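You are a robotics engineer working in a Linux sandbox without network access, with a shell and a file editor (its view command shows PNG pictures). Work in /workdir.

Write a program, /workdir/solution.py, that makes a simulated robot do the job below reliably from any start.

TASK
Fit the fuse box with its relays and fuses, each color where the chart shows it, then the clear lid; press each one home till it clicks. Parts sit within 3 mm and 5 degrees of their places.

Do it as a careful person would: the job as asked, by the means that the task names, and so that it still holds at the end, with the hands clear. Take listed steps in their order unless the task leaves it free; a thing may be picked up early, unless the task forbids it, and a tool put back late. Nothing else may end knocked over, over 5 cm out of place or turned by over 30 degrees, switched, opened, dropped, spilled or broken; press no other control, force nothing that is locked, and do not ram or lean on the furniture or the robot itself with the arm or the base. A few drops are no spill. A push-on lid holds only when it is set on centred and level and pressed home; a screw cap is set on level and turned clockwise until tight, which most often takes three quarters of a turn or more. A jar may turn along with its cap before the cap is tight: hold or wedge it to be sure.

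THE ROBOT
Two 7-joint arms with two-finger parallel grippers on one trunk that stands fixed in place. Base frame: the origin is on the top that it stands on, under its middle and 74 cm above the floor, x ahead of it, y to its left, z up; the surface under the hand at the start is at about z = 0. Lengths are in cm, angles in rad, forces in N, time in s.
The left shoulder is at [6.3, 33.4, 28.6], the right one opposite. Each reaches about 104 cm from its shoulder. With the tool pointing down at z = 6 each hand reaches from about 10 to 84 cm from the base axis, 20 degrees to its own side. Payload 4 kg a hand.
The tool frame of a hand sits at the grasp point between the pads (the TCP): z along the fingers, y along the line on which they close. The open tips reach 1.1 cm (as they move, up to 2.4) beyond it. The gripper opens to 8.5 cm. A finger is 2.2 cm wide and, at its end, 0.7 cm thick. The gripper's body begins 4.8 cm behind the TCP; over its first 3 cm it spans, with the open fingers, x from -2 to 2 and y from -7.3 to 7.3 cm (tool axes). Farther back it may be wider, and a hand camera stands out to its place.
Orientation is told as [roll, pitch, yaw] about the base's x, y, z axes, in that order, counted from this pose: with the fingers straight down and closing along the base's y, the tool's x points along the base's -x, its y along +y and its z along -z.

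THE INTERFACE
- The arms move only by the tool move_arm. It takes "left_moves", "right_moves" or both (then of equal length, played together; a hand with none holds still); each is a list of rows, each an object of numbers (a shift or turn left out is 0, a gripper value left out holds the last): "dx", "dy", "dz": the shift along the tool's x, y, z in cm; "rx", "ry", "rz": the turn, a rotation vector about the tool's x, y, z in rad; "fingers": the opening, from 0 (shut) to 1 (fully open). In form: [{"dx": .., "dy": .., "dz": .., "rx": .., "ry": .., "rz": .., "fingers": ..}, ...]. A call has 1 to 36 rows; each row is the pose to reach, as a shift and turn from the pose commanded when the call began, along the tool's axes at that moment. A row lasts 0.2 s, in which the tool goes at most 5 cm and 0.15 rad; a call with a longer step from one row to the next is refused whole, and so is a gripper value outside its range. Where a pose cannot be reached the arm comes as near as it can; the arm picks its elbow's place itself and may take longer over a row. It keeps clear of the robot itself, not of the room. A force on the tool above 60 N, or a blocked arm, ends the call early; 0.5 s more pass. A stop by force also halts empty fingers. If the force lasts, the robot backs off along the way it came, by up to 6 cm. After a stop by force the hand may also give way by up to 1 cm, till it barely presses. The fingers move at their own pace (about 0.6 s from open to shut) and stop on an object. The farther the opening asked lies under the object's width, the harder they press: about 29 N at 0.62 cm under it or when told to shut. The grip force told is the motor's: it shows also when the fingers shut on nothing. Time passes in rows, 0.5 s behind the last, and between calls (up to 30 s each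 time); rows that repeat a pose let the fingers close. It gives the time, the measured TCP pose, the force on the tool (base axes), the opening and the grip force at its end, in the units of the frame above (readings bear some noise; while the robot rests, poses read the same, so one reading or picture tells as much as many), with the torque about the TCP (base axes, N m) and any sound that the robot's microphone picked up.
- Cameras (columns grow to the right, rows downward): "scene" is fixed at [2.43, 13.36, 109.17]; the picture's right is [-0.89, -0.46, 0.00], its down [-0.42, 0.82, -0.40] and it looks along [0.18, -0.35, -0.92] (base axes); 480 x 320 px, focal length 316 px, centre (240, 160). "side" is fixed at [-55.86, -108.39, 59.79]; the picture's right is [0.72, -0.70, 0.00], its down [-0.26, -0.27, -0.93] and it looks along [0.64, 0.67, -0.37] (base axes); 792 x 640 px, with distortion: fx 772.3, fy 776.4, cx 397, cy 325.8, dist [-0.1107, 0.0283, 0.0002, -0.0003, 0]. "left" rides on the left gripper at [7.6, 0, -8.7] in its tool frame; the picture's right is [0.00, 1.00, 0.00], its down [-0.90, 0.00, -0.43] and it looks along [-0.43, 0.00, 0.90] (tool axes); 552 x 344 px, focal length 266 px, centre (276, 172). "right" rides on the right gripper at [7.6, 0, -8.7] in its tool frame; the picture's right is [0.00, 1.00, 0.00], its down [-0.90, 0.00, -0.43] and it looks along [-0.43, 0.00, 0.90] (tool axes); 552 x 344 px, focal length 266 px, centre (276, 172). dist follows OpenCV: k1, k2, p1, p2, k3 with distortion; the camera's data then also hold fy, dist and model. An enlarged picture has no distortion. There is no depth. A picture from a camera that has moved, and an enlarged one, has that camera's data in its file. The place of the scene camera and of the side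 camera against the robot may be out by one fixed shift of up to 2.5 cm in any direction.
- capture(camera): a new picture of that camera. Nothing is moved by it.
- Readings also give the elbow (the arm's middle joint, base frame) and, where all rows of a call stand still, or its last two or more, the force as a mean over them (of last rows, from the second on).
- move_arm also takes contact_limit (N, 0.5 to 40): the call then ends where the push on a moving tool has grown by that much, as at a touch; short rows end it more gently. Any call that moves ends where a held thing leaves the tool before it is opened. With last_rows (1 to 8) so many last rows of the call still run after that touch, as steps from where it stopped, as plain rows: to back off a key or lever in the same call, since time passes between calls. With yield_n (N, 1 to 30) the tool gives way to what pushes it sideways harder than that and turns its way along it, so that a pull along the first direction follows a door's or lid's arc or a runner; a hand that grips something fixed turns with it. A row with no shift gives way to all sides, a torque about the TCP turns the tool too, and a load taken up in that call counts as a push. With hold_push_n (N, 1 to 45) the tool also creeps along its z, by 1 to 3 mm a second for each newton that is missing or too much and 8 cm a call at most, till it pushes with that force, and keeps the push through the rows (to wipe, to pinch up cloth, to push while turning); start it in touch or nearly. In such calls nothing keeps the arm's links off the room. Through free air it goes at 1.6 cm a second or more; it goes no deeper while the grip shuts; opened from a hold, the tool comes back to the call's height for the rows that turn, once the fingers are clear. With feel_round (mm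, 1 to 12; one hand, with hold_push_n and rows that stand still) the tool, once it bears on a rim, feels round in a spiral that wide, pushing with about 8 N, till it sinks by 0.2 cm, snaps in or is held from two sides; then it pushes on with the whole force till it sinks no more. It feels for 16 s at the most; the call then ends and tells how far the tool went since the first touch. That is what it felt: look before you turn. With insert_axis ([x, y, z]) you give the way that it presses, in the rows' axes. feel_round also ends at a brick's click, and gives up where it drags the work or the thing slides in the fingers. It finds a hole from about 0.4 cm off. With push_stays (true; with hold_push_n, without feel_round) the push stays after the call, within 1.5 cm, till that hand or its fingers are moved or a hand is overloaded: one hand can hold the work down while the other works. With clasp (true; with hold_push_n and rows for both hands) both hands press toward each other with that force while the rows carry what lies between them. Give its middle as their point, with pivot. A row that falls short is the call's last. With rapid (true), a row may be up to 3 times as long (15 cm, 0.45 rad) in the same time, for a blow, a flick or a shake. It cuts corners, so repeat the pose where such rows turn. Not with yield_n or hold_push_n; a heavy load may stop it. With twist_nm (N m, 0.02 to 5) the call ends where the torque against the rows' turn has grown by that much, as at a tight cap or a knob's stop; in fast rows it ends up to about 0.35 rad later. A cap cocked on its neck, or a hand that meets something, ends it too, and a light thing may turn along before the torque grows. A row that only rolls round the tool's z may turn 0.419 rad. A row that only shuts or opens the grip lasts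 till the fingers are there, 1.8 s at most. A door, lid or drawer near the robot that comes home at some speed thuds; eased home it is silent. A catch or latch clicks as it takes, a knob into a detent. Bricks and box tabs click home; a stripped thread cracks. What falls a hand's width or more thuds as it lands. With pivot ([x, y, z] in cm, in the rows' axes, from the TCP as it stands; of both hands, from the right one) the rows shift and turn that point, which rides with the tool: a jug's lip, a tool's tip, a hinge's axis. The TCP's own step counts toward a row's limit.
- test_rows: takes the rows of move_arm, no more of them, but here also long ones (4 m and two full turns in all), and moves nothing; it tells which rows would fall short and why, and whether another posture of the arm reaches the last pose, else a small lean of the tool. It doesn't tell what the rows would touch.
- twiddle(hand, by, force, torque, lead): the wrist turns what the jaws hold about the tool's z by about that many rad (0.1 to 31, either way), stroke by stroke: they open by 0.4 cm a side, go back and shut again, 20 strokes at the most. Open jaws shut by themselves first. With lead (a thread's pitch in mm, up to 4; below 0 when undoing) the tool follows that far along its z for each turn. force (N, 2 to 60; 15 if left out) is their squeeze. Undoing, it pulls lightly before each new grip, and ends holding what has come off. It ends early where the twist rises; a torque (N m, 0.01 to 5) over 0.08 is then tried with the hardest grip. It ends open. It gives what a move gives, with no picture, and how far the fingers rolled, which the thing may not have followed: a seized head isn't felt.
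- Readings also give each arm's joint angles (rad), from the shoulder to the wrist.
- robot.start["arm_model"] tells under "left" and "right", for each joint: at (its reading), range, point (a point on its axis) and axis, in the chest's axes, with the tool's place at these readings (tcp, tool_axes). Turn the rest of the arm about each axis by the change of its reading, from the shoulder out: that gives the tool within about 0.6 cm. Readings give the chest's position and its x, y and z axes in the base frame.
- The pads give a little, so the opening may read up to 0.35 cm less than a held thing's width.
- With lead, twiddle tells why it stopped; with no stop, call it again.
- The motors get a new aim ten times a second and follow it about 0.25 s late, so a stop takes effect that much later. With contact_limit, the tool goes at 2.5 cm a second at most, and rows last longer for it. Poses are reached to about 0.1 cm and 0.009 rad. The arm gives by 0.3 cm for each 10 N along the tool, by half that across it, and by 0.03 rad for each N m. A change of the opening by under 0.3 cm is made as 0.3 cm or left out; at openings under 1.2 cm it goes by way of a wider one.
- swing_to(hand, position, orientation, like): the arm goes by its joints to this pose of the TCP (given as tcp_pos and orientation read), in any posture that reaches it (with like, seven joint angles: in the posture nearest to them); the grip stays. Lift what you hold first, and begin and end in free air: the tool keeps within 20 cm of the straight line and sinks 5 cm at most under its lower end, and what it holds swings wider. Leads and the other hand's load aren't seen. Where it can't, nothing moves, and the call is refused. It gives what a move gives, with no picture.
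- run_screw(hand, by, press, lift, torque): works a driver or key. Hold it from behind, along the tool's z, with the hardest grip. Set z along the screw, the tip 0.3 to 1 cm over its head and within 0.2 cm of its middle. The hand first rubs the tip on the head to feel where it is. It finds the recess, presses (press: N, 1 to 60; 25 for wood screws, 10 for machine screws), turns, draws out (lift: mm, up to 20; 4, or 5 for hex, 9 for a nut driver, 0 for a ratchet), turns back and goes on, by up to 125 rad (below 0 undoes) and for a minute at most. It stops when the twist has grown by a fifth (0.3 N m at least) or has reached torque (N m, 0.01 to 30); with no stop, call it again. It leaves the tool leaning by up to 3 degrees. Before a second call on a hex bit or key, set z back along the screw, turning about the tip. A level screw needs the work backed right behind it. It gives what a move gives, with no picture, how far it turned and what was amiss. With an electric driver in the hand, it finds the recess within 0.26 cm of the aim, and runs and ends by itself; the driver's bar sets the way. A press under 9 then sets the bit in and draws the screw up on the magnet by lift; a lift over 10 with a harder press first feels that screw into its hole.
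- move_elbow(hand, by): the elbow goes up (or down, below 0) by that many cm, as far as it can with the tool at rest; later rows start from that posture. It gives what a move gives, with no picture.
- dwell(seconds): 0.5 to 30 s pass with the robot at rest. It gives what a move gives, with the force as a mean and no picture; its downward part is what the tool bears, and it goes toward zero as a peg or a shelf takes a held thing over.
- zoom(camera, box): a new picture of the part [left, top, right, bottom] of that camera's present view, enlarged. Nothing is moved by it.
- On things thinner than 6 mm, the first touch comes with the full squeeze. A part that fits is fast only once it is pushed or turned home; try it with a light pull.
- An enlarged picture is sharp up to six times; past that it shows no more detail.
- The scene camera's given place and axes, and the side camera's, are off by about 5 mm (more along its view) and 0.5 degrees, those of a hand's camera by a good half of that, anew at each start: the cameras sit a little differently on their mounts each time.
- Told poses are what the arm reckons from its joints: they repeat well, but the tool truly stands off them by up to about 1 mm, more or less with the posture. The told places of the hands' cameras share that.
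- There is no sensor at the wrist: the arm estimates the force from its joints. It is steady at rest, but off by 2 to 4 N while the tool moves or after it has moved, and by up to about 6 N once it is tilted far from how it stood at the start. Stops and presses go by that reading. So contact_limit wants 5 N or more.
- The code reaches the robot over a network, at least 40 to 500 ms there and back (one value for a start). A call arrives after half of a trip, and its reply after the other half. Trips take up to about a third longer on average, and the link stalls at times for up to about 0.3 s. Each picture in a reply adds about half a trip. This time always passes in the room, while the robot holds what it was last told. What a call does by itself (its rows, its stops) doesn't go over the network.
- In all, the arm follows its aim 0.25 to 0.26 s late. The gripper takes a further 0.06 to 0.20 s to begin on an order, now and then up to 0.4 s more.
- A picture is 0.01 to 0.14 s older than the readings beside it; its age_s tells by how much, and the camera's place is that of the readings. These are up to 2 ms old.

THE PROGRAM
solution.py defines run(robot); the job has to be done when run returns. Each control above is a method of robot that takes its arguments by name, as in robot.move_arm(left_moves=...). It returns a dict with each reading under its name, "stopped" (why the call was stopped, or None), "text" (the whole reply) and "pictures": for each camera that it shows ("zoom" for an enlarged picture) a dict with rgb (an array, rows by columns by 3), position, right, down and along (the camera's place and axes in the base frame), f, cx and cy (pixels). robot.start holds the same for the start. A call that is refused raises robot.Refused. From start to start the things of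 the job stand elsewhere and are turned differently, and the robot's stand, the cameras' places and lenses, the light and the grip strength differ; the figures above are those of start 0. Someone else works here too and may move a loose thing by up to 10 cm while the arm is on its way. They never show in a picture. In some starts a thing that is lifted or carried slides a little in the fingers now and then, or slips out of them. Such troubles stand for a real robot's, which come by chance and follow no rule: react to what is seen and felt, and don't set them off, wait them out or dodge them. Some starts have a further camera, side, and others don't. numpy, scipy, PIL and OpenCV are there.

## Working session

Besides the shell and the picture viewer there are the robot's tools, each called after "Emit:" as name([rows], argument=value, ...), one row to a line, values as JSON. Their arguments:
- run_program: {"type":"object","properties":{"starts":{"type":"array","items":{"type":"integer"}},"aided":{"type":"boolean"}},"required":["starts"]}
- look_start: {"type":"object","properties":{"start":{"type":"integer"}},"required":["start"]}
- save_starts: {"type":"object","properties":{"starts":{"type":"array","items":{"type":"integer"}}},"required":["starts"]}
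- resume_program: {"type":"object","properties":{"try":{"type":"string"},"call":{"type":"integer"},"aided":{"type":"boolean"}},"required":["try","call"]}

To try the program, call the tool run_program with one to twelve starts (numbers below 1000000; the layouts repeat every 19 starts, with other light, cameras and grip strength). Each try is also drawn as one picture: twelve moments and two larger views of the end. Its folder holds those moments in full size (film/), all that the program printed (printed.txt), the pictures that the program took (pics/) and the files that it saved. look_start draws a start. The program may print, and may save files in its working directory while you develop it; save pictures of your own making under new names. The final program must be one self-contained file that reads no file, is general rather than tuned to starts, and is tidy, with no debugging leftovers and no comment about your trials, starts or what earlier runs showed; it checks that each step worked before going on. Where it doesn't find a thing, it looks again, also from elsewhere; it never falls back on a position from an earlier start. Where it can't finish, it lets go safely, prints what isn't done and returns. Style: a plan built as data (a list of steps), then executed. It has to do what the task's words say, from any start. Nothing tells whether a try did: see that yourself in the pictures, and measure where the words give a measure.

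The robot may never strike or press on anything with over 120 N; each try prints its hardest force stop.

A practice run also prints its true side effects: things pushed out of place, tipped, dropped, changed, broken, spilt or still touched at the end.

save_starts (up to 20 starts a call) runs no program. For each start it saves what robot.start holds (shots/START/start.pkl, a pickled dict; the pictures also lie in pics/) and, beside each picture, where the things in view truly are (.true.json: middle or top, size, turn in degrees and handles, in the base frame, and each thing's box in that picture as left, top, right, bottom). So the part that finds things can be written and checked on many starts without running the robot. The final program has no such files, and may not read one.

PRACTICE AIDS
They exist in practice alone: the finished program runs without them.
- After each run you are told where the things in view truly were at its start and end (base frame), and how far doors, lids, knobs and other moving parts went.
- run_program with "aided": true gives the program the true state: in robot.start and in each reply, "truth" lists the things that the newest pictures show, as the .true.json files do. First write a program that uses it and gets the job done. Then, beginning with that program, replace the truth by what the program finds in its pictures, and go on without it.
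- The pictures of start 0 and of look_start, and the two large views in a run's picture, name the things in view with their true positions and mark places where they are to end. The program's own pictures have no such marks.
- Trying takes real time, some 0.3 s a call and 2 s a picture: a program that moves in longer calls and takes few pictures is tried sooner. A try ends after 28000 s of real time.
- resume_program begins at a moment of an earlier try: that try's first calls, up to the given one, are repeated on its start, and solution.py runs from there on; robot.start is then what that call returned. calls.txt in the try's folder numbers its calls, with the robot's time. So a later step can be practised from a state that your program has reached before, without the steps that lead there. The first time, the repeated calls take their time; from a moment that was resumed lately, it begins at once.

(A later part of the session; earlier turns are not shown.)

```bash
cd /workdir && cat src/e_place.py src/f_survey.py
```

```text
# ---------------------------------------------------------------------------- the workplace

@dataclass(eq=False)
class Thing:
    """A loose part or the lid.  Until it is measured, only its rough place is known."""

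    colour: str
    frame: np.ndarray
    measured: bool = False
    looks: list = field(default_factory=list)
    mishaps: int = 0

    def __str__(self):
        return "lid" if self.kind is LID else f"{self.colour} {self.kind.name}"

    @property
    def kind(self):
        return KIND_OF[self.colour]

    @property
    def position(self):
        return self.frame[:3, 3]

    @property
    def upright(self):
        return self.measured and self.frame[2, 2] > 0.9

    @property
    def bottom(self):
        return self.frame[2, 3] - np.abs(self.frame[2, :3]) @ self.kind.half - self.kind.pins * self.upright

    def blocks(self):
        half, pins = self.kind.half, self.kind.pins
        if self.kind is LID:
            return [(self.frame, half), (self.frame @ shift(z=-half[2] - pins / 2), (*LID_HALF, pins / 2))]
        if self.measured:
            return [(self.frame @ shift(z=-pins / 2), (half[0], half[1], half[2] + pins / 2))]
        width = half[2] + pins / 2 + 0.3
        return [(shift(*self.frame[:3, 3]), (width, width, half[1] + 0.2))]


# What a hand holds: the thing, the grasp, and the opening at which the fingers stopped.
Load = namedtuple("Load", "hand thing grasp opening")


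def load_balls(kind, held):
    """Balls that cover a thing held at a pose in the tool frame."""
    half, bottom = np.array(kind.half) - 0.4, 0.4 - kind.half[2] - kind.pins
    if kind is LID:
        points = np.vstack([rim(*LID_HALF, 2.5, z) for z in (bottom, -1.3)] + [spread(7, 4, 3.5, -1.3)])
    else:
        points = np.vstack([corners(half), corners(half)[::2] * (1, 1, 0) + (0, 0, bottom)])
    return np.column_stack([carry(held, points), np.full(len(points), 0.5)])


class Workplace:
    """What is known to stand where, and the moves through free air between it."""

    def __init__(self, rig):
        self.rig, self.rng = rig, np.random.default_rng(0)
        self.box = self.chart = None
        self.doubt = 3.5
        self.loose, self.fitted, self.load = [], {}, None
        self.rest = {hand: self.rest_posture(hand) for hand in HANDS}
        self.trail = {hand: [] for hand in HANDS}

    def rest_posture(self, hand):
        """Folded up over its own socket and turned outward."""
        arm = self.rig.arms[hand]
        outward = np.sign(arm.shoulder[1])
        return np.array([0.9 * outward, -0.25, 0, 1.85, 0, np.pi - 1.6, -1.5 * outward]) * arm.signs

    def box_blocks(self):
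        if self.box is None:
            return []
        blocks = [(self.box @ shift(z=DECK / 2), np.array([BOX_HALF[0] + 0.15, BOX_HALF[1] + 0.15, DECK / 2])),
                  (self.box @ shift(z=0.6), np.array([13.2, 1.8, 0.65]))]
        return [(frame, half + self.doubt) for frame, half in blocks]

    def chart_blocks(self):
        if self.chart is None:
            return []
        return [(self.chart @ CHART_FACE @ shift(y=-1, z=-7), np.array([21.3, 16.3, 7.3]) + self.doubt)]

    def blocks(self, without=None):
        """All that stands on the bench, as (pose, half sizes)."""
        things = [thing for thing in self.loose + list(self.fitted.values()) if thing is not without]
        return (MAST_BLOCKS + self.box_blocks() + self.chart_blocks()
                + [block for thing in things for block in thing.blocks()])

    def on_box(self, point, margin=0.0):
        return (np.abs(carry(np.linalg.inv(self.box), point)[:2]) < np.add(BOX_HALF, margin)).all()

    def strays(self):
        """The loose things that lie on the box."""
        return [thing for thing in self.loose if self.on_box(thing.position) and thing.position[2] > DECK]

    def in_work_area(self, point):
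        """Whether a point lies between the robot's footing and the chart's back."""
        return point[0] > -13 and carry(np.linalg.inv(self.chart), point)[1] < 12

    def free_spots(self, room, without):
        """Spots on the bench between robot, box and chart with so much room, and the room each has."""
        anchors = np.vstack([[arm.shoulder for arm in self.rig.arms.values()], np.zeros(3),
                             carry(self.box, corners((22, 14, 0))), carry(self.chart, corners((21, 9, 0)))])
        hull = cv2.convexHull(np.float32(anchors[:, :2]))
        spots = spread(51, 60, 3) + (51, 0, 0)
        spots = spots[[cv2.pointPolygonTest(hull, (x, y), True) > 1 for x, y, _ in spots]]
        rods = MAST_RODS + [arm.rods(self.rest[hand])[0] for hand, arm in self.rig.arms.items()]
        gaps = np.min([block_distance(spots + UP, block) for block in self.blocks(without) + self.unseen_blocks()]
                      + [rod_distance(spots + UP, *rod) - 7 for rod in rods], 0)
        return spots[gaps > room], gaps[gaps > room]

    def unseen_blocks(self):
        """Where the hands keep high because what stands there is not known."""
        if self.chart is None:
            return [(shift(), (200, 200, 27.5))]
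        line = max([0] + [carry(np.linalg.inv(self.chart), t.frame[:3, 3])[1] for t in self.loose])
        return [(self.chart @ shift(y=line + 64), (150, 50, 12)), (self.chart @ shift(y=line + 74), (150, 50, 32))]

    def other_rods(self, hand, resting=True):
        other = HANDS[1 - HANDS.index(hand)]
        return MAST_RODS + self.rig.arms[other].rods(self.rest[other] if resting else self.rig.joints(other))

    def space(self, hand, opening=None, load=None, without=None, resting=True):
        """An arm's free space with an opening and a load (kind, held); with the present ones if none is given."""
        if opening is None:
            opening = self.rig.opening(hand)
            if self.load and self.load.hand == hand:
                load = self.load.thing.kind, self.load.grasp.held
        balls = hand_balls(opening)
        if load is not None:
            balls = np.vstack([balls, load_balls(*load)])
        return Space(self.rig.arms[hand], self.other_rods(hand, resting), self.blocks(without),
                     self.unseen_blocks(), balls)

    def travel(self, hand, joints):
        """Take an arm to a posture, the other arm resting; tells whether a way was found."""
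        self.park(HANDS[1 - HANDS.index(hand)])
        return self.follow_route(hand, joints, self.space(hand))

    def route(self, hand, start, goal, space):
        return space.route(start, goal, np.array(self.trail[hand][-10:] + [self.rest[hand]]), self.rng)

    def follow_route(self, hand, joints, space):
        route = self.route(hand, self.rig.joints(hand), joints, space)
        for posture in [] if route is None else route:
            if np.abs(posture - self.rig.joints(hand)).max() > 0.004:
                self.trail[hand].append(self.rig.joints(hand))
                self.rig.swing(hand, posture)
        return route is not None

    def park(self, hand):
        arm, joints = self.rig.arms[hand], self.rig.joints(hand)
        if np.abs(arm.forward(joints)[1] - arm.forward(self.rest[hand])[1]).max() > 3:
            if not self.follow_route(hand, self.rest[hand], self.space(hand, resting=False)):
                raise Trouble(f"the {hand} arm finds no way to its rest")

    def effort(self, hand, joints):
        """A measure of the way from the present posture, counting a change of arms."""
        other = HANDS[1 - HANDS.index(hand)]
        way = np.abs(joints - self.rig.joints(hand)) * (1, 1, 0.7, 1, 0.7, 0.7, 0.5)
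        return 0.5 * way.max(1) + 0.5 * np.abs(self.rest[other] - self.rig.joints(other))[:4].max()

    def reach(self, targets, costs, hands=HANDS):
        """Take the hand that does it most easily to one of some poses; gives that hand."""
        choices = []
        for hand in hands:
            index, joints, strain = self.rig.arms[hand].postures(targets, (0.0, -0.6, 0.6))
            total = costs[index] + strain + self.effort(hand, joints)
            order = np.argsort(total)[:400]
            if len(order):
                order = order[self.space(hand).clearance(joints[order]) > 1.5]
            choices += [(total[i], hand, joints[i]) for i in order[:6]]
        for _, hand, joints in sorted(choices, key=lambda choice: choice[0]):
            if self.travel(hand, joints):
                return hand
        raise Trouble("no hand gets to where it should look from")

    def view(self, point, distance, cost, size=0.0, hands=HANDS, without=None):
        """Aim a hand camera at a point; cost rates the unit vectors from the point to the camera."""
        sights = [turn("z", azimuth) @ turn("y", tilt) for tilt in np.arange(0.05, 1.2, 0.2)
                  for azimuth in np.arange(0, 2 * np.pi, np.pi / (8 if tilt > 0.1 else 1))]
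        outward = np.array([sight[:3, 2] for sight in sights])
        starts = point + rim(size, size, size or 1)
        eyes = point + distance * outward
        lines = starts[:, None, None] + np.linspace(0.04, 0.8, 30)[:, None] * (eyes[:, None] - starts[:, None, None])
        gaps = [block_distance(lines, block) for block in self.blocks(without)]
        gaps += [rod_distance(lines, *rod) for rod in MAST_RODS + [self.rig.arms[h].rods(self.rest[h])[0] for h in HANDS]]
        costs = cost(outward) + 8 * (np.min(gaps, 0).min(2) < 0).mean(0)
        best = np.argsort(costs)[:45]
        rolls = np.arange(0, 2 * np.pi, np.pi / 6)
        mounts = np.array([shift(z=distance) @ DOWN @ turn("z", roll) @ turn("x", -0.12) @ np.linalg.inv(CAMERA)
                           for roll in rolls])
        targets = np.concatenate([shift(*point) @ sights[i] @ mounts for i in best])
        return self.reach(targets, np.repeat(costs[best], len(rolls)), hands)

    def photo(self, camera, point=None, radius=None, wide=None):
        """A picture in which the pixels that the robot itself covers are marked hidden."""
        picture = self.rig.shoot(camera, point, radius, wide)
        rods = list(MAST_RODS)
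        for hand, arm in self.rig.arms.items():
            rods += arm.rods(self.rig.joints(hand))[:3 if hand == camera else 5]
        picture.hidden = picture.cover_rods(rods) | picture.cover_blocks(MAST_BLOCKS)
        if camera in HANDS:
            for points in finger_hulls(self.rig.opening(camera)):
                picture.hidden |= picture.cover(carry(self.rig.tool(camera), points))
        if self.load:
            hand, thing, grasp, _ = self.load
            picture.hidden |= picture.cover_blocks(Thing(thing.colour, self.rig.tool(hand) @ grasp.held, True).blocks(), 0.3)
        return picture
# ---------------------------------------------------------------------------- finding things

def from_above(outward):
    return 4 * (1 - outward[:, 2])


class Survey:
    """Finds the box, the chart and the loose things, and keeps the workplace's record of them."""

    def __init__(self, place):
        self.place, self.rig = place, place.rig
        self.widths = {hand: {} for hand in HANDS}
        self.boxes = {}

    def first_views(self):
        """Pictures that need no knowledge of the bench: the scene, then the hands from high up."""
        yield self.place.photo("scene")
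        for x, y in itertools.product((30, 55), (0, 25, -25)):
            try:
                yield self.place.photo(self.place.view(np.array([x, y, 0.0]), 52, from_above))
            except Trouble:
                continue

    def find_box_and_chart(self):
        pictures, box, chart = [], (None, 0.0), (None, 0.0)
        for picture in self.first_views():
            pictures.append(picture)
            box = max(box, find_box(picture, shift(45, 0), 45), key=lambda found: found[1])
            if box[1] > 0.6:
                chart = max((find_chart(p, box[0], 48, np.pi) for p in pictures), key=lambda found: found[1])
                if chart[1] > 0.4:
                    self.place.box, self.place.chart = box[0], chart[0]
                    return
        raise Trouble("the box or the chart is not to be seen")

    def marks(self, hand, picture, box, slack):
        """The marks that a picture shows whole."""
        marks = find_marks(picture, box, slack)
        return {i: mark for i, mark in marks.items() if abs(mark[1] - self.widths[hand].get(i, mark[1])) < 0.1}

    def calibrate(self, hand):
        """Learn where an arm reckons the box and how its camera sits, by turning the camera over the deck."""
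        place, rig = self.place, self.rig
        leans = [(azimuth, tilt) for tilt in np.arange(0, 0.9, 0.1) for azimuth in np.arange(0, 6.2, np.pi / 6)]
        targets = [place.box @ shift(z=DECK) @ turn("z", azimuth) @ turn("y", tilt) @ shift(z=17) @ DOWN
                   @ turn("z", roll) for azimuth, tilt in leans for roll in (0, 1.5, 3)]
        place.reach(np.array(targets), np.repeat([8 * tilt for _, tilt in leans], 3), [hand])
        posture, pictures, box = rig.joints(hand), [], place.box
        for roll in np.array([2.2, 0, -2.2]) * (np.sign(posture[6]) or 1):
            posture[6] = roll
            if place.space(hand).clearance(posture)[0] > 0 and place.travel(hand, posture):
                wide = place.photo(hand)
                if not self.boxes and not pictures:
                    rough = find_box(wide, box, 6)[0]
                    box = max(rough, rough @ turn("z", np.pi), key=lambda box: len(find_marks(wide, box, 1.0)))
                pictures.append(place.photo(hand, carry(box, (0, 0, DECK)), 11, wide))
        tool = rig.arms[hand].forward(posture)[0][0]
        for aside in (-5, 5):
            nearer, reached = rig.arms[hand].follow(tool @ shift(-2, aside, 8), posture)
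            if reached[0] and place.space(hand).clearance(nearer)[0] > 0 and place.travel(hand, nearer[0]):
                pictures.append(place.photo(hand))
        for slack in (1.2, 0.4, 0.15):
            views = [(picture, find_marks(picture, box, slack)) for picture in pictures]
            if sum(len(marks) >= 6 for _, marks in views) < 2:
                raise Trouble("the print on the box is not to be made out")
            box, fix, misses = fit_box(views, box, np.eye(4), 1.0, 0.25)
            for picture in pictures:
                picture.frame = picture.told @ fix
        if np.median(misses) > 0.06:
            raise Trouble("the views of the box disagree")
        self.widths[hand] = {i: np.median([marks[i][1] for _, marks in views if i in marks])
                             for i in {i for _, marks in views for i in marks}}
        place.box, self.boxes[hand], rig.fix[hand] = box, box, fix

    def locate_box(self, hand, socket):
        """The box as an arm reckons it in its present posture over a socket."""
        place, box = self.place, self.boxes.get(hand, self.place.box)
        wide = place.photo(hand)
        self.note(wide)
        picture = place.photo(hand, carry(box, (0.6 * socket.x, 0.6 * socket.y, DECK)), 8, wide)
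        picture.hidden |= picture.cover_blocks([block for thing in place.fitted.values() for block in thing.blocks()], 0.15)
        marks = self.marks(hand, picture, box, 0.35)
        if len(marks) < 3:
            return box
        fitted, _, misses = fit_box([(picture, marks)], box, self.rig.fix[hand], 0.1, 1e-4)
        return fitted if np.median(misses) < 0.06 else box

    def align_scene(self):
        """Shift the scene camera so that it shows the box where the hands found it."""
        place, rig = self.place, self.rig
        wide = place.photo("scene")
        picture = place.photo("scene", carry(place.box, (0, 0, DECK)), 16, wide)
        seen, score = find_box(picture, place.box, 5)
        if score > 0.5:
            picture.frame = shift(*(place.box - seen)[:3, 3]) @ picture.frame
            rig.fix["scene"] = np.linalg.inv(picture.told) @ picture.frame
            marks = find_marks(picture, place.box, 0.8)
            if len(marks) >= 8:
                rig.fix["scene"] = fit_box([(picture, marks)], place.box, rig.fix["scene"], 1e-3, 1.5)[1]

    def read_chart(self):
        """The colour for each socket, looking from several sides until all are read."""
        place, colours = self.place, [None] * len(SOCKETS)
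        for side in (0, -0.5, 0.5, 0):
            face = place.chart @ CHART_FACE
            best = unit(face[:3, :3] @ (side, 0.5, 1))
            hand = place.view(carry(face, (0, -2, 4)), 38, lambda outward: 6 * (1 - outward @ best))
            picture = place.photo(hand)
            chart, score = find_chart(picture, place.chart, 12, 0.3)
            if score > 0.45:
                place.chart = chart
                colours = [old or new for old, new in zip(colours, read_chart(picture, chart))]
            if all(colours):
                return colours
        raise Trouble("the chart is not to be read")

    def note(self, picture):
        """Bring the record of the loose things up to date with a picture."""
        place = self.place
        fitted = [block for thing in place.fitted.values() for block in thing.blocks()]
        covered = picture.cover_blocks(place.chart_blocks() + fitted, 0.6)
        deck = picture.cover(carry(place.box, corners((*BOX_HALF, 0)) + (0, 0, DECK + 0.7)))
        seen = [Thing(colour, planar(*point[:2], yaw, LID.pins + LID.half[2] if colour == "black" else point[2]))
                for colour, point, yaw in sightings(picture, covered, deck) if place.in_work_area(point)]
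        bare = picture.wood & ~picture.hidden
        for thing in list(place.loose):
            again = [other for other in seen if family(other.colour) == family(thing.colour)
                     and apart(other.frame, thing.frame) < 1.8 + thing.kind.pins]
            nearest = min(again, key=lambda other: apart(other.frame, thing.frame), default=None)
            if nearest:
                seen.remove(nearest)
                if not thing.measured or apart(nearest.frame, thing.frame) > 1.6:
                    thing.frame, thing.measured = nearest.frame, False
            elif picture.sample(bare, thing.position + spread(0.8, 0.8, 0.8)).all():
                place.loose.remove(thing)
        place.loose += seen
        lids = [block for thing in place.loose if thing.kind is LID for block in thing.blocks()]
        place.loose = [thing for thing in place.loose if thing.measured or family(thing.colour) != "gray"
                       or all(block_distance(thing.position, block) > 1 for block in lids)]

    def search(self, done, near):
        """Look over the bench, beginning near a point, until done() holds; tells whether it does."""
        place = self.place
        spots = spread(37.5, 50, 25) + (42.5, 0, 0)
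        spots = [near * (1, 1, 0)] + sorted(filter(place.in_work_area, spots), key=lambda s: np.linalg.norm(s - near))
        for hand in HANDS:
            place.park(hand)
        wide = place.photo("scene")
        for spot in spots:
            if wide.sample(np.ones(wide.shape), spot + rim(8, 8, 16)).any():
                self.note(place.photo("scene", spot, 19, wide))
        for distance, spot in itertools.product((42, 30), spots):
            if done():
                return True
            with suppress(Trouble):
                self.note(place.photo(place.view(spot, distance, from_above)))
        return done()

    def measure(self, hand, thing):
        """Measure a thing from where a hand is; tells whether its top end is certain, None if it is not seen."""
        place = self.place
        wide = place.photo(hand)
        before, known = thing.frame, thing.measured
        self.note(wide)
        if thing not in place.loose:
            raise Trouble(f"the {thing} is not where it was")
        picture = place.photo(hand, thing.position, 2.2 + max(thing.kind.half), wide)
        ground = thing.bottom if thing.measured else DECK * place.on_box(thing.position)
        frame, fit, certain = measure(picture, thing.colour, thing.position, ground)
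        colour = face_colour(picture, thing.colour, frame) if fit > 0.3 else None
        if colour is None:
            return None
        if known and apart(frame, before) < 1.5:
            twins = [np.eye(4), turn("z", np.pi)] + [turn("x", np.pi), turn("y", np.pi)] * (not certain)
            frame = max((frame @ twin for twin in twins), key=lambda twin: (twin * before)[:3, :3].sum())
        thing.looks.append(colour)
        thing.frame, thing.measured, thing.colour = frame, True, max(thing.looks[::-1], key=thing.looks.count)
        return certain

    def inspect(self, thing):
        """Look closely at a thing, from several sides if need be, until its pose is known."""
        place, tried = self.place, []
        for _ in range(4):
            axis = thing.frame[:3, 2 if thing.measured else 0]

            def cost(outward):
                again = sum(4 * (outward @ other > 0.97) for other in tried)
                if thing.kind is FUSE:
                    return from_above(outward) + 12 * np.maximum(0, 0.55 - np.abs(outward @ axis)) + again
                return from_above(outward) + again

            hand = place.view(thing.position, 30 if thing.kind is LID else 23, cost, 1.2, without=thing)
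            tried.append(unit(carry(self.rig.tool(hand), CAMERA[:3, 3]) - thing.position))
            certain = self.measure(hand, thing)
            if certain:
                return
            if certain is None and len(tried) > 1:
                break
        if certain is None:
            place.loose.remove(thing)
        raise Trouble(f"the {thing} is not to be made out")
```

```bash
cd /workdir && cat src/g_plan.py src/h_work.py
```

```text
# ---------------------------------------------------------------------------- planning a move

# A way to hold a thing: the tool's pose, the thing's pose in the tool, its width, the opening before.
Grasp = namedtuple("Grasp", "tool held width opening cost")
# Take a thing with a grasp, coming from one posture; set it at a goal, coming from another.
Move = namedtuple("Move", "cost hand grasp take goal put")
STAND_OFF = 7.5
RELEASE_GAP = 0.7
ON_ANY_SIDE = [ON_WIDE_SIDE @ turn("z", quarter * np.pi / 2) for quarter in range(4)]


def grasps(thing, axes, slants, skews=(0.0,), offsets=((0.0, 0.0),), gap=1.2):
    """Grasps that close along the level ones of a thing's axes; axes and slants map to their costs.

    A slant above zero has the camera on the upper side; a skew turns the thing as the fingers
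    shut; an offset moves the pads along the thing and up.
    """
    kind, frame = thing.kind, thing.frame
    up = int(np.abs(frame[2, :3]).argmax())
    top, bottom = frame[2, 3] + kind.half[up], frame[2, 3] - kind.half[up]
    found = []
    for axis, sign, slant, (along, higher) in itertools.product(set(axes) - {up}, (1, -1), slants, offsets):
        across, pins = sign * frame[:3, axis], kind.pins * (axis == 2)
        width, length = 2 * kind.half[axis] + pins, 2 * kind.half[3 - up - axis]
        ahead = 0.45 * abs(np.sin(slant))
        if abs(slant) > 0.6:
            ahead = min(ahead, max(length / 2, 0.7) - 0.25 - PAD_HALF * np.cos(slant))
        height = max(top - kind.grip, bottom + 0.2 + PAD_HALF * abs(np.sin(slant)))
        level = pose(np.column_stack([np.cross(UP, across), across, -UP]),
                     (*carry(frame, (0, 0, -pins / 2))[:2], height + higher * kind.half[up]))
        tool = shift(ahead * np.sign(slant) + along) @ turn("y", slant) @ shift(z=-finger_reach(width))
        held = np.linalg.inv(level @ tool) @ frame
        for skew in skews:
            opening = round(width * np.cos(skew) + min(length, 3.4) * abs(np.sin(skew)) + gap, 1)
            cost = axes[axis] + slants[slant] + 3 * abs(skew) + abs(along) + 2 * higher
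            found.append(Grasp(level @ turn("z", skew) @ tool, held, width, min(opening, FULL_OPENING), cost))
    return found


def top_grasps(thing):
    return grasps(thing, {1: 0} if thing.kind is LID else {0: 0, 1: 0.2}, {0.0: 0})


def slanted_grasps(thing):
    """Grasps from the side of a lying part's top end, which allow a quarter turn to upright."""
    found = grasps(thing, {0: 0, 1: 0}, {0.87: 0, 0.97: 0.4, 0.78: 0.4, -0.72: 1.5})
    return [grasp for grasp in found if grasp.held[2, 2] < 0]


def any_grasps(thing, cramped):
    """Grasps good enough to carry a thing elsewhere; with many more where it lies cramped."""
    axes = {0: 2, 1: 0} if thing.kind is LID else {0: 0, 1: 0, 2: 0.7}
    slants = np.arange(-0.8, 1.15, 0.1) if cramped else (0, 0.25, 0.5, 0.75, 0.9, -0.25, -0.5, -0.75)
    slants = {slant: 1.5 * abs(slant) + (slant < -0.01) for slant in slants}
    if not cramped:
        return grasps(thing, axes, slants)
    offsets = list(itertools.product((0.0, 0.6, -0.6), (0.0, 0.35)))
    return grasps(thing, axes, slants, (0.0, 0.2, -0.2, 0.4, -0.4, 0.6, -0.6), offsets, 0.7)


def approach(tools, kind):
    """The poses by which the hand comes to each of some poses: along its fingers, then straight down."""
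    raised = shift(z=1.5 + kind.pins) @ tools
    return np.stack([raised @ shift(z=-STAND_OFF), raised @ shift(z=-STAND_OFF / 2), raised, tools], -3)


class Planner:
    """Finds moves that bring a thing nearer to being fitted."""

    def __init__(self, place):
        self.place, self.rig = place, place.rig

    def entries(self, hand, tools, costs, kind, space, way):
        """Cheapest first: (cost, index, posture) from which a hand gets to one of some poses."""
        roomy = np.flatnonzero(space.room_for_hand(tools) > 0.1)
        paths = approach(tools[roomy], kind)
        index, joints, strain = self.rig.arms[hand].postures(paths[:, 0])
        totals = costs[roomy][index] + strain + way(joints)
        order = np.argsort(totals)
        for start in range(0, len(order), 100):
            some = order[start:start + 100]
            clear = space.stroke(joints[some], paths[index[some], 1:])[1]
            totals[some] += 0.6 * np.maximum(0, 3.5 - space.clearance(joints[some]))
            for i in sorted(some[clear > 0.1], key=totals.item):
                yield totals[i], roomy[index[i]], joints[i]

    def takes(self, thing, options, without, hands):
        """The best few (cost, hand, grasp, posture) for taking a thing."""
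        found = []
        for hand, opening in itertools.product(hands, {grasp.opening for grasp in options}):
            some = [grasp for grasp in options if grasp.opening == opening]
            tools, costs = np.array([grasp.tool for grasp in some]), np.array([grasp.cost for grasp in some])
            space, best = self.place.space(hand, opening, without=without), {}
            for cost, i, joints in self.entries(hand, tools, costs, thing.kind, space,
                                                lambda joints: self.place.effort(hand, joints) * (thing is without)):
                best.setdefault(i, (cost, hand, some[i], joints))
                if len(best) > 5:
                    break
            found += best.values()
        return sorted(found, key=lambda take: take[0])[:24]

    def puts(self, hand, grasp, start, thing, goals, costs, without):
        """Cheapest first: (cost, goal, posture) for setting a held thing at one of some goals."""
        tools = goals @ np.linalg.inv(grasp.held)
        load = None if self.place.on_box(goals[0, :3, 3]) else (thing.kind, grasp.held)
        space = self.place.space(hand, grasp.width + RELEASE_GAP, load, without)
        for cost, i, joints in self.entries(hand, tools, costs, thing.kind, space,
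                                            lambda joints: 0.4 * np.abs(joints - start).max(1)):
            yield cost, goals[i], joints

    def passable(self, thing, move):
        """Whether the arm finds its way to the thing, and with it to the goal."""
        place, hand = self.place, move.hand
        empty = place.space(hand, move.grasp.opening)
        laden = place.space(hand, move.grasp.width, (thing.kind, move.grasp.held), thing)
        return (place.route(hand, self.rig.joints(hand), move.take, empty) is not None
                and place.route(hand, move.take, move.put, laden) is not None)

    def move(self, thing, options, goals, costs, sequel=None):
        """The cheapest move of a thing to one of some goals, or None.

        sequel(thing there, hand) tells what the move after it would cost that hand.
        """
        best, sequels = None, {}
        for cost, hand, grasp, take in self.takes(thing, options, thing, HANDS):
            if best and cost + costs.min() > best.cost - 0.4:
                break
            found, allowed = best, len(sequels) + 24
            for more, goal, put in self.puts(hand, grasp, take, thing, goals, costs, thing):
                if (found and cost + more > found.cost - 0.3) or len(sequels) > allowed:
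                    break
                key = goal.tobytes()
                if key not in sequels:
                    sequels[key] = {h: sequel(Thing(thing.colour, goal, True), h) if sequel else 0 for h in HANDS}
                after = min(max(0, later - 0.8) + 0.8 * (h != hand) for h, later in sequels[key].items())
                if cost + more + after < (found.cost if found else np.inf):
                    found = Move(cost + more + after, hand, grasp, take, goal, put)
            if found is not best and self.passable(thing, found):
                best = found
        return best

    def bench_goals(self, thing, attitudes, avoid=None):
        """Poses at free spots, near the box and handy for the arms, with their costs."""
        room = 14.0 if thing.kind is LID else 3.5
        spots, gaps = self.place.free_spots(room, thing)
        spans = np.array([np.linalg.norm(spots[:, :2] - arm.shoulder[:2], axis=1) for arm in self.rig.arms.values()])
        costs = (np.linalg.norm(spots - self.place.box[:3, 3], axis=1) / 40
                 + np.linalg.norm(spots - thing.position, axis=1) / 80
                 + np.maximum(0, room + 5 - gaps) / 4 + np.maximum(0, np.abs(spans - 48).min(0) - 8) / 5)
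        if avoid is not None:
            costs += np.maximum(0, room + 18 - np.linalg.norm(spots - avoid, axis=1))
        chosen = []
        for i in np.argsort(costs):
            if len(chosen) < 16 and all(np.linalg.norm(spots[i] - spots[j]) > 5 for j in chosen):
                chosen.append(i)
        if not chosen:
            raise Trouble("the bench has no free spot")
        turns = [turn("z", yaw) @ resting(thing.kind, attitude)
                 for attitude in attitudes for yaw in np.arange(0, 6.2, np.pi / 6)]
        return np.array([shift(*spots[i]) @ t for i in chosen for t in turns]), np.repeat(costs[chosen], len(turns))

    def relocate(self, thing, sequel=None, avoid=None):
        """A move to a free spot on the bench."""
        goals = self.bench_goals(thing, [np.eye(4)] if thing.upright else ON_ANY_SIDE, avoid)
        return (self.move(thing, any_grasps(thing, False), *goals, sequel)
                or self.move(thing, any_grasps(thing, True), *goals, sequel))

    def put_aside(self, hand, thing, grasp):
        """A goal on the bench for a thing that is held, and the posture to come from."""
        joints, space = self.rig.joints(hand), self.place.space(hand)
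        goals = self.bench_goals(thing, [np.eye(4)] + ON_ANY_SIDE * (thing.kind is not LID))
        for _, goal, posture in itertools.islice(self.puts(hand, grasp, joints, thing, *goals, None), 12):
            if self.place.route(hand, joints, posture, space) is not None:
                return goal, posture
        raise Trouble(f"there is no place to put the {thing}")

    def next_move(self, thing, socket):
        """The next move of a thing on its way to its socket, or None."""
        home = self.place.box @ shift(socket.x, socket.y, socket.kind.seat)
        homes, flips = np.array([home, home @ turn("z", np.pi)]), np.array([0, 0 if thing.kind is LID else 6.0])

        def seating(there, hand):
            return min((cost + next(self.puts(hand, grasp, take, there, homes, flips, thing), [np.inf])[0] - 0.4
                        for cost, _, grasp, take in self.takes(there, top_grasps(there), thing, [hand])), default=np.inf)

        def standing(there, hand):
            return min((take[0] for take in self.takes(there, slanted_grasps(there), thing, [hand])), default=np.inf)

        move = None
        if thing.upright:
            move = self.move(thing, top_grasps(thing), homes, flips)
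        elif abs(thing.frame[2, 2]) < 0.5:
            move = self.move(thing, slanted_grasps(thing), *self.bench_goals(thing, [np.eye(4)]), seating)
        return move or self.relocate(thing, seating if thing.upright else standing)
# ---------------------------------------------------------------------------- handling

class Worker:
    """Carries out moves: takes a thing, and sets it down or presses it home."""

    def __init__(self, survey):
        self.survey, self.place, self.rig = survey, survey.place, survey.rig
        self.way_out = None

    def carry_out(self, thing, move, socket=None):
        self.take(thing, move)
        self.carry_to(move.put)
        if self.place.on_box(move.goal[:3, 3]):
            self.set_in(socket, move.goal)
        else:
            self.set_down(move.goal)

    def go_in(self, hand, tool, kind):
        """Come from the stand-off to just above a pose, and note the way back."""
        high, _, raised, _ = approach(tool, kind)
        self.way_out = hand, [raised, high]
        self.rig.glide(hand, [raised])

    def back_out(self):
        """Leave the bench or the box by the way that the hand came."""
        if self.way_out:
            (hand, path), self.way_out = self.way_out, None
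            if self.rig.tool(hand)[2, 3] > path[0][2, 3]:
                path = path[1:]
            self.rig.glide(hand, path)

    def take(self, thing, move):
        """Go to a thing, look once more, grip it and lift it."""
        rig, hand, grasp, planned = self.rig, move.hand, move.grasp, thing.frame
        rig.grip(hand, grasp.opening)
        if not self.place.travel(hand, move.take):
            raise Trouble(f"the {hand} arm finds no way to the {thing}")
        colour = thing.colour
        if self.survey.measure(hand, thing) is None:
            thing.measured = False
            raise Trouble(f"the {thing} is not to be made out")
        change = difference(planned, thing.frame)
        if np.linalg.norm(change[:3]) > 0.8 or np.linalg.norm(change[3:]) > 0.15 or colour != thing.colour:
            raise Trouble(f"the {thing} is not as it was")
        tool = thing.frame @ np.linalg.inv(planned) @ grasp.tool
        self.go_in(hand, tool, thing.kind)
        thing.measured = False
        if rig.lower(hand, tool, 0.4, 8) > 0.3:
            raise Trouble(f"the fingers met something above the {thing}")
        miss = difference(rig.tool(hand), tool)
        opening = rig.grip(hand, 0)
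        if not -0.45 < opening - grasp.width < 0.25:
            rig.grip(hand, grasp.opening)
            raise Trouble(f"the fingers did not close on the {thing}")
        self.place.load = Load(hand, thing, grasp._replace(held=shift(miss[0], 0, miss[2]) @ grasp.held), opening)
        self.place.loose.remove(thing)
        self.back_out()

    def holding(self):
        load = self.place.load
        return load is not None and self.rig.opening(load.hand) > load.opening - 0.45

    def check_load(self):
        if not self.holding():
            raise Trouble(f"the {self.place.load.thing} slipped out of the fingers")

    def carry_to(self, posture):
        hand, thing, _, _ = self.place.load
        self.check_load()
        if not self.place.travel(hand, posture):
            raise Trouble(f"the {hand} arm finds no way with the {thing}")
        self.check_load()

    def let_go(self, frame):
        """Open the fingers and record the thing as resting at a pose."""
        hand, thing, grasp, _ = self.place.load
        self.rig.grip(hand, grasp.width + RELEASE_GAP)
        self.place.load, thing.frame, thing.measured = None, frame, True
        self.place.loose.append(thing)

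    def set_down(self, goal):
        """Lower the held thing onto a spot of the bench, if that is still free."""
        hand, thing, grasp, _ = self.place.load
        self.survey.note(self.place.photo(hand))
        tool = goal @ np.linalg.inv(grasp.held)
        if self.place.space(hand).room_for_hand(tool[None])[0] < -0.1:
            raise Trouble(f"the spot for the {thing} is no longer free")
        self.go_in(hand, tool, thing.kind)
        self.rig.lower(hand, shift(z=-0.4) @ tool, 0.12, 5, 0.65)
        self.check_load()
        self.let_go(goal)
        self.back_out()

    def set_in(self, socket, goal):
        """Feel the held thing into its socket and push it home till it clicks."""
        rig, place = self.rig, self.place
        hand, thing, grasp, _ = place.load
        home = self.survey.locate_box(hand, socket) @ np.linalg.inv(place.box) @ goal
        if place.strays():
            raise Trouble("something loose lies on the box")
        tool = home @ np.linalg.inv(grasp.held)
        sink = DECK - Thing(thing.colour, home, True).bottom
        self.go_in(hand, tool, thing.kind)
        rig.clicked = False
        if rig.lower(hand, tool, 0.12, 6, sink + 0.3) > sink + 0.8:
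            raise Trouble(f"the {thing} met something above its socket")
        rig.push(hand, 24, feel_round=5)
        self.check_load()
        proud = rig.tool(hand)[2, 3] - tool[2, 3]
        if not rig.clicked and (proud > sink - 0.4 or apart(rig.tool(hand), tool) > 0.7):
            raise Trouble(f"the {thing} did not go into its socket")
        self.way_out = hand, approach(rig.tool(hand), thing.kind)[[2, 0]]
        self.let_go(goal)
        if not rig.clicked:
            self.press(hand, thing)
        place.loose.remove(thing)
        place.fitted[socket] = thing
        self.back_out()

    def press(self, hand, thing):
        """Press a thing that stands in its socket home with the shut finger tips."""
        rig, top = self.rig, thing.position[2] + thing.kind.half[2]
        tool = pose(rig.tool(hand)[:3, :3], (*rig.tool(hand)[:2, 3], top + finger_reach(0)))
        self.way_out = hand, [shift(z=2.5) @ tool, shift(z=STAND_OFF) @ tool]
        rig.glide(hand, [shift(z=2.5) @ tool])
        rig.grip(hand, 0)
        rig.lower(hand, shift(z=-0.2) @ tool, 0.15, 6, 1.5)
        rig.push(hand, 40)
        if not rig.clicked:
            thing.frame = shift(z=rig.tool(hand)[2, 3] - tool[2, 3]) @ thing.frame
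            raise Trouble(f"the {thing} did not click home")
```

```bash
cd /workdir && cat src/i_job.py dev/hooks.py; cat t16.py both.sh t25.py ld.py
```

```text
# ---------------------------------------------------------------------------- the job

# A step of the plan is tried so many times; the job ends at a vital one that does not work.
Step = namedtuple("Step", "name action tries vital")
FAULTS = (Trouble, ArithmeticError, LookupError, ValueError, cv2.error)


class Job:
    """The actions of the plan, and the way back from a trouble."""

    def __init__(self, robot):
        self.rig = Rig(robot)
        self.place = Workplace(self.rig)
        self.survey, self.planner = Survey(self.place), Planner(self.place)
        self.worker = Worker(self.survey)
        self.colours = {LID_SOCKET: "black"}

    def fold_arms(self):
        for hand in HANDS:
            tool = self.rig.tool(hand)
            self.rig.glide(hand, [shift(z=max(0.1, 33 - tool[2, 3])) @ tool], opening=3)
        self.park_arms()

    def park_arms(self):
        for hand in sorted(HANDS, key=lambda hand: self.rig.tool(hand)[2, 3], reverse=True):
            self.place.park(hand)

    def read_chart(self):
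        if not self.survey.boxes:
            raise Trouble("the box is not measured")
        self.colours.update(zip(SOCKETS, self.survey.read_chart()))
        self.place.doubt = 0.0

    def find_things(self):
        self.park_arms()
        self.survey.align_scene()
        needed = Counter(map(family, self.colours.values()))
        self.survey.search(lambda: not needed - Counter(family(thing.colour) for thing in self.place.loose),
                           self.place.box[:3, 3])

    def choose(self, colour):
        """The handiest loose thing of a colour; failing that, one of a like colour to look at again."""
        place = self.place

        def kin():
            return [thing for thing in place.loose if family(thing.colour) == family(colour)]

        def likely():
            return [thing for thing in kin() if thing.colour == colour or len(thing.looks) < 2]

        if not likely() and not self.survey.search(likely, place.box[:3, 3]) and not kin():
            raise Trouble(f"nothing {colour} is to be found")
        thing = min(kin(), key=lambda thing: (thing.mishaps // 3 + (thing.colour != colour) * (1 + len(thing.looks)),
                                              not thing.upright, apart(thing.frame, place.box)))
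        thing.measured &= thing.colour == colour
        return thing

    def fit(self, socket):
        """Bring a thing of the socket's colour home in it, move by move."""
        place = self.place
        for _ in range(12):
            if socket in place.fitted:
                return
            colour = self.colours[socket]
            thing = next(iter(place.strays()), None) or self.choose(colour)
            try:
                if not thing.measured:
                    self.survey.inspect(thing)
                    continue
                move = self.planner.next_move(thing, socket) if thing.colour == colour else self.planner.relocate(thing)
                if move:
                    self.worker.carry_out(thing, move, socket)
                else:
                    self.make_room(thing)
            except Trouble:
                thing.mishaps += 1
                raise
        raise Trouble("the moves lead nowhere")

    def make_room(self, thing):
        """Measure or move away a neighbour of a thing that no hand gets at."""
        gaps = {other: min(block_distance(thing.position, block) for block in other.blocks())
                for other in self.place.loose if other is not thing}
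        for other in sorted((other for other in gaps if gaps[other] < 12), key=gaps.get):
            if not other.measured:
                return self.survey.inspect(other)
            move = self.planner.relocate(other, avoid=thing.position)
            if move:
                return self.worker.carry_out(other, move)
        raise Trouble(f"no hand gets at the {thing}")

    def complete(self):
        """Fit what had to be left out at first."""
        for socket in SOCKETS:
            self.fit(socket)

    def recover(self):
        """Leave the place of a trouble, and put down what the hand holds or look for what it has lost."""
        place, worker = self.place, self.worker
        if place.load and not worker.holding():
            where, lost = self.rig.tool(place.load.hand)[:3, 3], place.load.thing
            place.load, known = None, set(place.loose)
            worker.back_out()
            self.survey.search(lambda: any(family(thing.colour) == family(lost.colour)
                                           for thing in set(place.loose) - known), where)
        worker.back_out()
        if place.load:
            hand, thing, grasp, _ = place.load
            goal, posture = self.planner.put_aside(hand, thing, grasp)
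            worker.carry_to(posture)
            worker.set_down(goal)
            thing.measured = False

    def attempt(self, step):
        """Try a step till it works; tells whether it did."""
        for _ in range(step.tries):
            try:
                self.recover()
                step.action()
                return True
            except FAULTS as fault:
                print(f"{step.name}: {fault}")
        return False

    def unfitted(self):
        return [f"{self.colours.get(socket, 'a')} {socket.kind.name}" if socket.kind is not LID else "lid"
                for socket in [*SOCKETS, LID_SOCKET] if socket not in self.place.fitted]


def make_plan(job):
    plan = [Step("fold the arms", job.fold_arms, 3, True),
            Step("find the box and the chart", job.survey.find_box_and_chart, 2, True)]
    plan += [Step(f"measure the box with the {hand} hand", partial(job.survey.calibrate, hand), 2, False) for hand in HANDS]
    plan += [Step("read the chart", job.read_chart, 3, True),
             Step("find the parts", job.find_things, 2, False)]
    plan += [Step(f"fit socket {number}", partial(job.fit, socket), 8, False) for number, socket in enumerate(SOCKETS, 1)]
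    plan += [Step("fit what is left", job.complete, 12, True),
             Step("fit the lid", partial(job.fit, LID_SOCKET), 12, True)]
    return plan


def run(robot):
    job = Job(robot)
    for step in make_plan(job):
        if not job.attempt(step) and step.vital:
            break
    job.attempt(Step("clear the hands", job.park_arms, 4, False))
    unfitted = job.unfitted()
    print("Not fitted: " + ", ".join(unfitted) + "." if unfitted else "All parts and the lid have clicked home.")
import pickle, time, sys, types, traceback, builtins
LOG=open('log.txt','w'); T0=time.time(); RIG=[None]; CALLS=[0]
np.set_printoptions(precision=2,suppress=True,linewidth=250)
def log(*a):
    builtins.print(f"[{CALLS[0]} {RIG[0].readings['time_s'] if RIG[0] else 0:.0f}s {time.time()-T0:.0f}r]",*a,file=LOG,flush=True)
def print(*a):
    e=sys.exc_info()[1]
    if e is not None and not isinstance(e,Trouble): log('EXC',traceback.format_exc())
    log('PRINT',*a); builtins.print(*a)
def dump(name,p,**kw):
    d=dict(shot=dict(rgb=p.rgb,right=p.told[:3,0],down=p.told[:3,1],along=p.told[:3,2],position=p.told[:3,3],f=p.focal,cx=p.centre[0]+.5,cy=p.centre[1]+.5),fix=np.linalg.inv(p.told)@p.frame,hidden=np.packbits(p.hidden),bench=p.bench,truth=getattr(RIG[0],'truth',None),**kw)
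    pickle.dump(d,open(f'{name}{CALLS[0]:04d}.pkl','wb'))
def true_frame(t):
    k=KIND_OF['black' if 'lid' in t['name'] else t['name'].split()[0]]
    if k is LID: return planar(*t['centre'][:2],np.radians(t['yaw']),t['centre'][2]+2.05)
    return shift(*t['centre'])@turn('z',np.radians(t['yaw']))@turn('x',np.radians(t['tilt']))@shift(z=k.pins/2)
def terr(frame):
    c=[t for t in getattr(RIG[0],'truth',None) or [] if 'chart' not in t['name']]
    if not c: return ''
    t=min(c,key=lambda t:np.linalg.norm(true_frame(t)[:3,3]-frame[:3,3])); T=true_frame(t)
    return f"| true {t['name']} d={(frame-T)[:3,3]} zz={frame[:3,2]@T[:3,2]:.3f} xx={frame[:3,0]@T[:3,0]:.3f} tilt={t['tilt']}"
def register():
    m=types.ModuleType(__name__); m.__dict__.update(globals()); sys.modules[__name__]=m
def checkpoint(job):
    rig=job.rig; r,rig.robot=rig.robot,None; rd=rig.readings; rig.readings={k:v for k,v in rd.items() if k not in('pictures','truth')}
    pickle.dump((CALLS[0],job),open(f'state{CALLS[0]:04d}.pkl','wb')); rig.robot,rig.readings=r,rd
def restore(f,robot):
    register(); CALLS[0],job=pickle.load(open(f,'rb')); job.rig.robot=robot; RIG[0]=job.rig; JOB[0]=job; return job
def hook(cls,name):
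    old=getattr(cls,name)
    def deco(f):
        setattr(cls,name,lambda self,*a,**k:f(lambda:old(self,*a,**k),self,*a,**k))
    return deco
JOB=[None]
@hook(Job,'__init__')
def _(old,self,robot): old(); RIG[0]=self.rig; JOB[0]=self; register()
@hook(Rig,'call')
def _(old,self,control,**a):
    try: r=old()
    except Trouble as e: log('  refused',control,str(e)[-60:]); raise
    CALLS[0]+=1
    if 'truth' in r: self.truth=r['truth']
    if r.get('heard'): log('  heard',r['heard'])
    if r['stopped'] and 'changed by as much' not in r['stopped'] and 'sank and bears' not in r['stopped']: log('  stopped',r['stopped'][:150])
    return r
@hook(Rig,'lower')
def _(old,self,hand,tool,step,force,*a):
    n=CALLS[0]; h=old(); log(f'  lower {force} h={h:.2f} calls={CALLS[0]-n}'); return h
@hook(Rig,'push')
def _(old,self,hand,force,**k):
    T=self.tool(hand); old(); log('  push',force,'went',difference(T,self.tool(hand))[:3],'z',round(self.tool(hand)[2,3],2),'w',self.opening(hand),self.clicked)
@hook(Job,'attempt')
def _(old,self,step):
    log('STEP',step.name); checkpoint(self); return old()
@hook(Job,'read_chart')
def _(old,self): old(); log(list(self.colours.values())[1:],self.place.chart[:2,3],np.degrees(heading(self.place.chart)))
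@hook(Survey,'calibrate')
def _(old,self,h): old(); log(h,self.place.box[:2,3],np.degrees(heading(self.place.box)),100*difference(np.eye(4),self.rig.fix[h]))
@hook(Survey,'note')
def _(old,self,p):
    before={t:(t.frame,t.measured) for t in self.place.loose}; old()
    new=[t for t in self.place.loose if t not in before]; gone=[t for t in before if t not in self.place.loose]
    moved=[t for t in self.place.loose if t in before and before[t][1] and not t.measured]
    f=lambda ts:[(t.colour,*t.position.round(1).tolist()) for t in ts]
    if new or gone or moved: log('  note','new',f(new),'gone',f(gone),'moved',f(moved))
    if (new or gone or moved) and (self.place.fitted or self.place.load): dump('note',p,box=self.place.box,chart=self.place.chart,fitted=[(t.colour,t.frame) for t in self.place.fitted.values()])
_measure=measure
def measure(p,colour,point,ground):
    r=_measure(p,colour,point,ground); log(f'  measure {colour} fit={r[1]:.2f} certain={r[2]}',r[0] is not None and terr(r[0]))
    if r[1]<.42 or (r[0] is not None and ' zz=1.000' not in terr(r[0]) and ' zz=0.99' not in terr(r[0]) and terr(r[0])): dump('meas',p,colour=colour,point=point,ground=ground)
    return r
_face=face_colour
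def face_colour(p,colour,frame):
    c=_face(p,colour,frame)
    if c!=colour: log('  COLOUR',colour,'->',c); dump('face',p,colour=colour,frame=frame)
    return c
@hook(Survey,'locate_box')
def _(old,self,hand,so):
    b=old(); B=self.boxes.get(hand,self.place.box); log('  box',(b-B)[:2,3],round(np.degrees(heading(b)-heading(B)),2),'same' if b is B else '',terr(self.rig.tool(hand)@self.place.load.grasp.held)); return b
@hook(Worker,'carry_out')
def _(old,self,t,m,so=None):
    log('MOVE',t,t.position,m.hand,'->',m.goal[:3,3],'up' if m.goal[2,2]>.9 else 'side',f'cost {m.cost:.1f} slant {np.arccos(-m.grasp.tool[2,2].clip(-1,1)):.2f} w {m.grasp.width}'); old()
from ld import *
import re
class Fake:
    class Refused(Exception): pass
    def __init__(s,st): s.start=pickle.load(open(f'shots/{st}/start.pkl','rb'))
def true_frame(t):
    k=KIND_OF['black' if 'lid' in t['name'] else t['name'].split()[0]]
    if k is LID: return planar(*t['centre'][:2],np.radians(t['yaw']),t['centre'][2]+2.05)
    return shift(*t['centre'])@turn('z',np.radians(t['yaw']))@turn('x',np.radians(t['tilt']))@shift(z=k.pins/2)
def world(st):
    tr={}
    for f in glob.glob(f'shots/{st}/pics/*.true.json'):
        for t in json.load(open(f))['things']: tr[t['name'],round(t['centre'][0]),round(t['centre'][1])]=t
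    rig=Rig(Fake(st)); place=Workplace(rig); place.doubt=0
    ch=[t for t in tr.values() if 'chart' in t['name']][0]
    place.chart=planar(*ch['centre'][:2],np.radians(ch['yaw']))
    p=Picture(rig.readings['pictures']['scene'],np.eye(4))
    b,sc=find_box(p,shift(45,0),45)
    if (carry(np.linalg.inv(b),place.chart[:3,3]))[1]<0: b=b@turn('z',np.pi)
    place.box=b
    tmp=[Thing('black' if 'lid' in t['name'] else t['name'].split()[0],true_frame(t),True) for t in tr.values() if 'chart' not in t['name']]
    seen=sightings(p,np.zeros(p.shape,bool),np.zeros(p.shape,bool)); d=[]
    for t in tmp:
        c=[s for s in seen if s[0]==t.colour and np.linalg.norm(s[1][:2]-t.position[:2])<4 and t.kind is FUSE]
        if c and np.linalg.norm(t.position-place.box[:3,3])<35: d.append(t.position[:2]-c[0][1][:2])
    place.box=shift(*np.median(d,0))@b
    things=[Thing('black' if 'lid' in t['name'] else t['name'].split()[0],true_frame(t),True) for t in tr.values() if 'chart' not in t['name']]
    return rig,place,things,sc
LEN=[]
COL=['gray', 'orange', 'white', 'gray', 'green', 'pink', 'red', 'blue', 'yellow', 'blue', 'pink', 'yellow', 'red', 'green']
if __name__=='__main__':
  for st in map(int,sys.argv[1:]):
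    rig,place,things,sc=world(st); place.loose=things
    rig.readings=dict(rig.readings)
    for h in HANDS: rig.readings[h+'_joint angles']=place.rest[h]
    pl=Planner(place); t0=time.time(); out=[]
    for col,so in list(zip(COL,SOCKETS))+[('black',Socket(LID,0,0))]:
        c=[t for t in place.loose if t.colour==col]
        if not c: out.append(col+':missing'); continue
        t=c[0]; txt=''
        for n in range(4):
            m=pl.next_move(t,so)
            if m is None: txt+=f'!FAIL{t.position.round()}'; break
            if abs(np.linalg.inv(m.grasp.tool)@t.frame-m.grasp.held).max()>.01: txt+='s'
            txt+=m.hand[0].upper()+(str(int(m.cost)) if m.cost>6 else '')
            t1=time.time(); j0=rig.joints(m.hand)
            for nm,a,b,sp in (('a',j0,m.take,place.space(m.hand,m.grasp.opening)),('b',m.take,m.put,place.space(m.hand,m.grasp.width,(t.kind,m.grasp.held),t))):
                r=place.route(m.hand,a,b,sp)
                if r is None: txt+='!'+nm; pickle.dump((st,m.hand,a,b,sp.rods,sp.blocks,sp.low_blocks,sp.tool_balls),open(f'dev/rf_{st}_{len(out)}_{n}{nm}.pkl','wb'))
                else: LEN.append((len(r),np.abs(np.diff(np.vstack([a,r]),axis=0)).max(1).sum(),time.time()-t1))
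            for h in HANDS: rig.readings[h+'_joint angles']=place.rest[h]
            rig.readings[m.hand+'_joint angles']=m.put
            t.frame=m.goal
            if place.on_box(t.position):
                place.loose.remove(t); place.fitted[so]=t
                if (t.frame*place.box)[0,0]+(t.frame*place.box)[1,0]<0 and col!='black': txt+='f'
                break
        out.append(txt)
    print(st,xyz(place.box),round(sc,2),' '.join(out),round(time.time()-t0,1),np.mean(LEN,0),flush=True)
(python3 t16.py 0 1 2 3 4 5 6 7 8 > o1.txt 2>&1 &) ; python3 t16.py 9 10 11 12 13 14 15 16 17 18 > o2.txt 2>&1; while pgrep -f t16.py >/dev/null; do sleep 2; done; cat o1.txt o2.txt | cut -d']' -f2-
from t16 import *
import types
m=types.ModuleType('<run_path>'); m.__dict__.update(globals()); sys.modules['<run_path>']=m
def ST(run,n): return pickle.load(open(f'runs/{run}/state{n:04d}.pkl','rb'))[1]
if __name__=='__main__':
    job=ST('015_start1',762); rig=job.rig
    T,P,_=rig.arms['left'].forward(rig.joints('left')); print(rig.joints('left'),T[0,:3,3],P[0],rig.arms['left'].shoulder,rig.arms['right'].shoulder)
import pickle,time,json,glob,os,sys
for f in sorted(glob.glob('/workdir/src/*.py')): exec(compile(open(f).read(),f,'exec'))
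from mont import mont
np.set_printoptions(precision=3,suppress=True,linewidth=170)
def L(f): return list(pickle.load(open(f,'rb'))['pictures'].values())[0]
def xyz(T): return np.array([*T[:2,3],np.degrees(heading(T))]).round(1)
def truth(s,name): return [t for t in json.load(open(f'/workdir/shots/{s}/pics/000_scene.true.json'))['things'] if name in t['name']]
def PK(f):
    d=pickle.load(open(f,'rb')); p=Picture(d['shot'],d['fix'],d['bench'])
    p.hidden=np.unpackbits(d['hidden'])[:p.shape[0]*p.shape[1]].reshape(p.shape)>0
    return p,d
def show(ims,cols,out='pics/a.png',sc=1):
    o=mont([np.ascontiguousarray(i[:,:,::-1]) for i in ims],cols)
    cv2.imwrite('/workdir/'+out,cv2.resize(o,None,fx=sc,fy=sc,interpolation=cv2.INTER_AREA if sc<1 else cv2.INTER_CUBIC))
def draw(im,p,frame,half,col=(0,255,255)):
    c=p.project(carry(frame,corners(half)))
    for a in range(8):
        for b in (1,2,4):
            if not a&b: cv2.line(im,tuple(np.rint(np.clip(c[a],-999,1999)*16).astype(int)),tuple(np.rint(np.clip(c[a|b],-999,1999)*16).astype(int)),col,1,cv2.LINE_AA,4)
```

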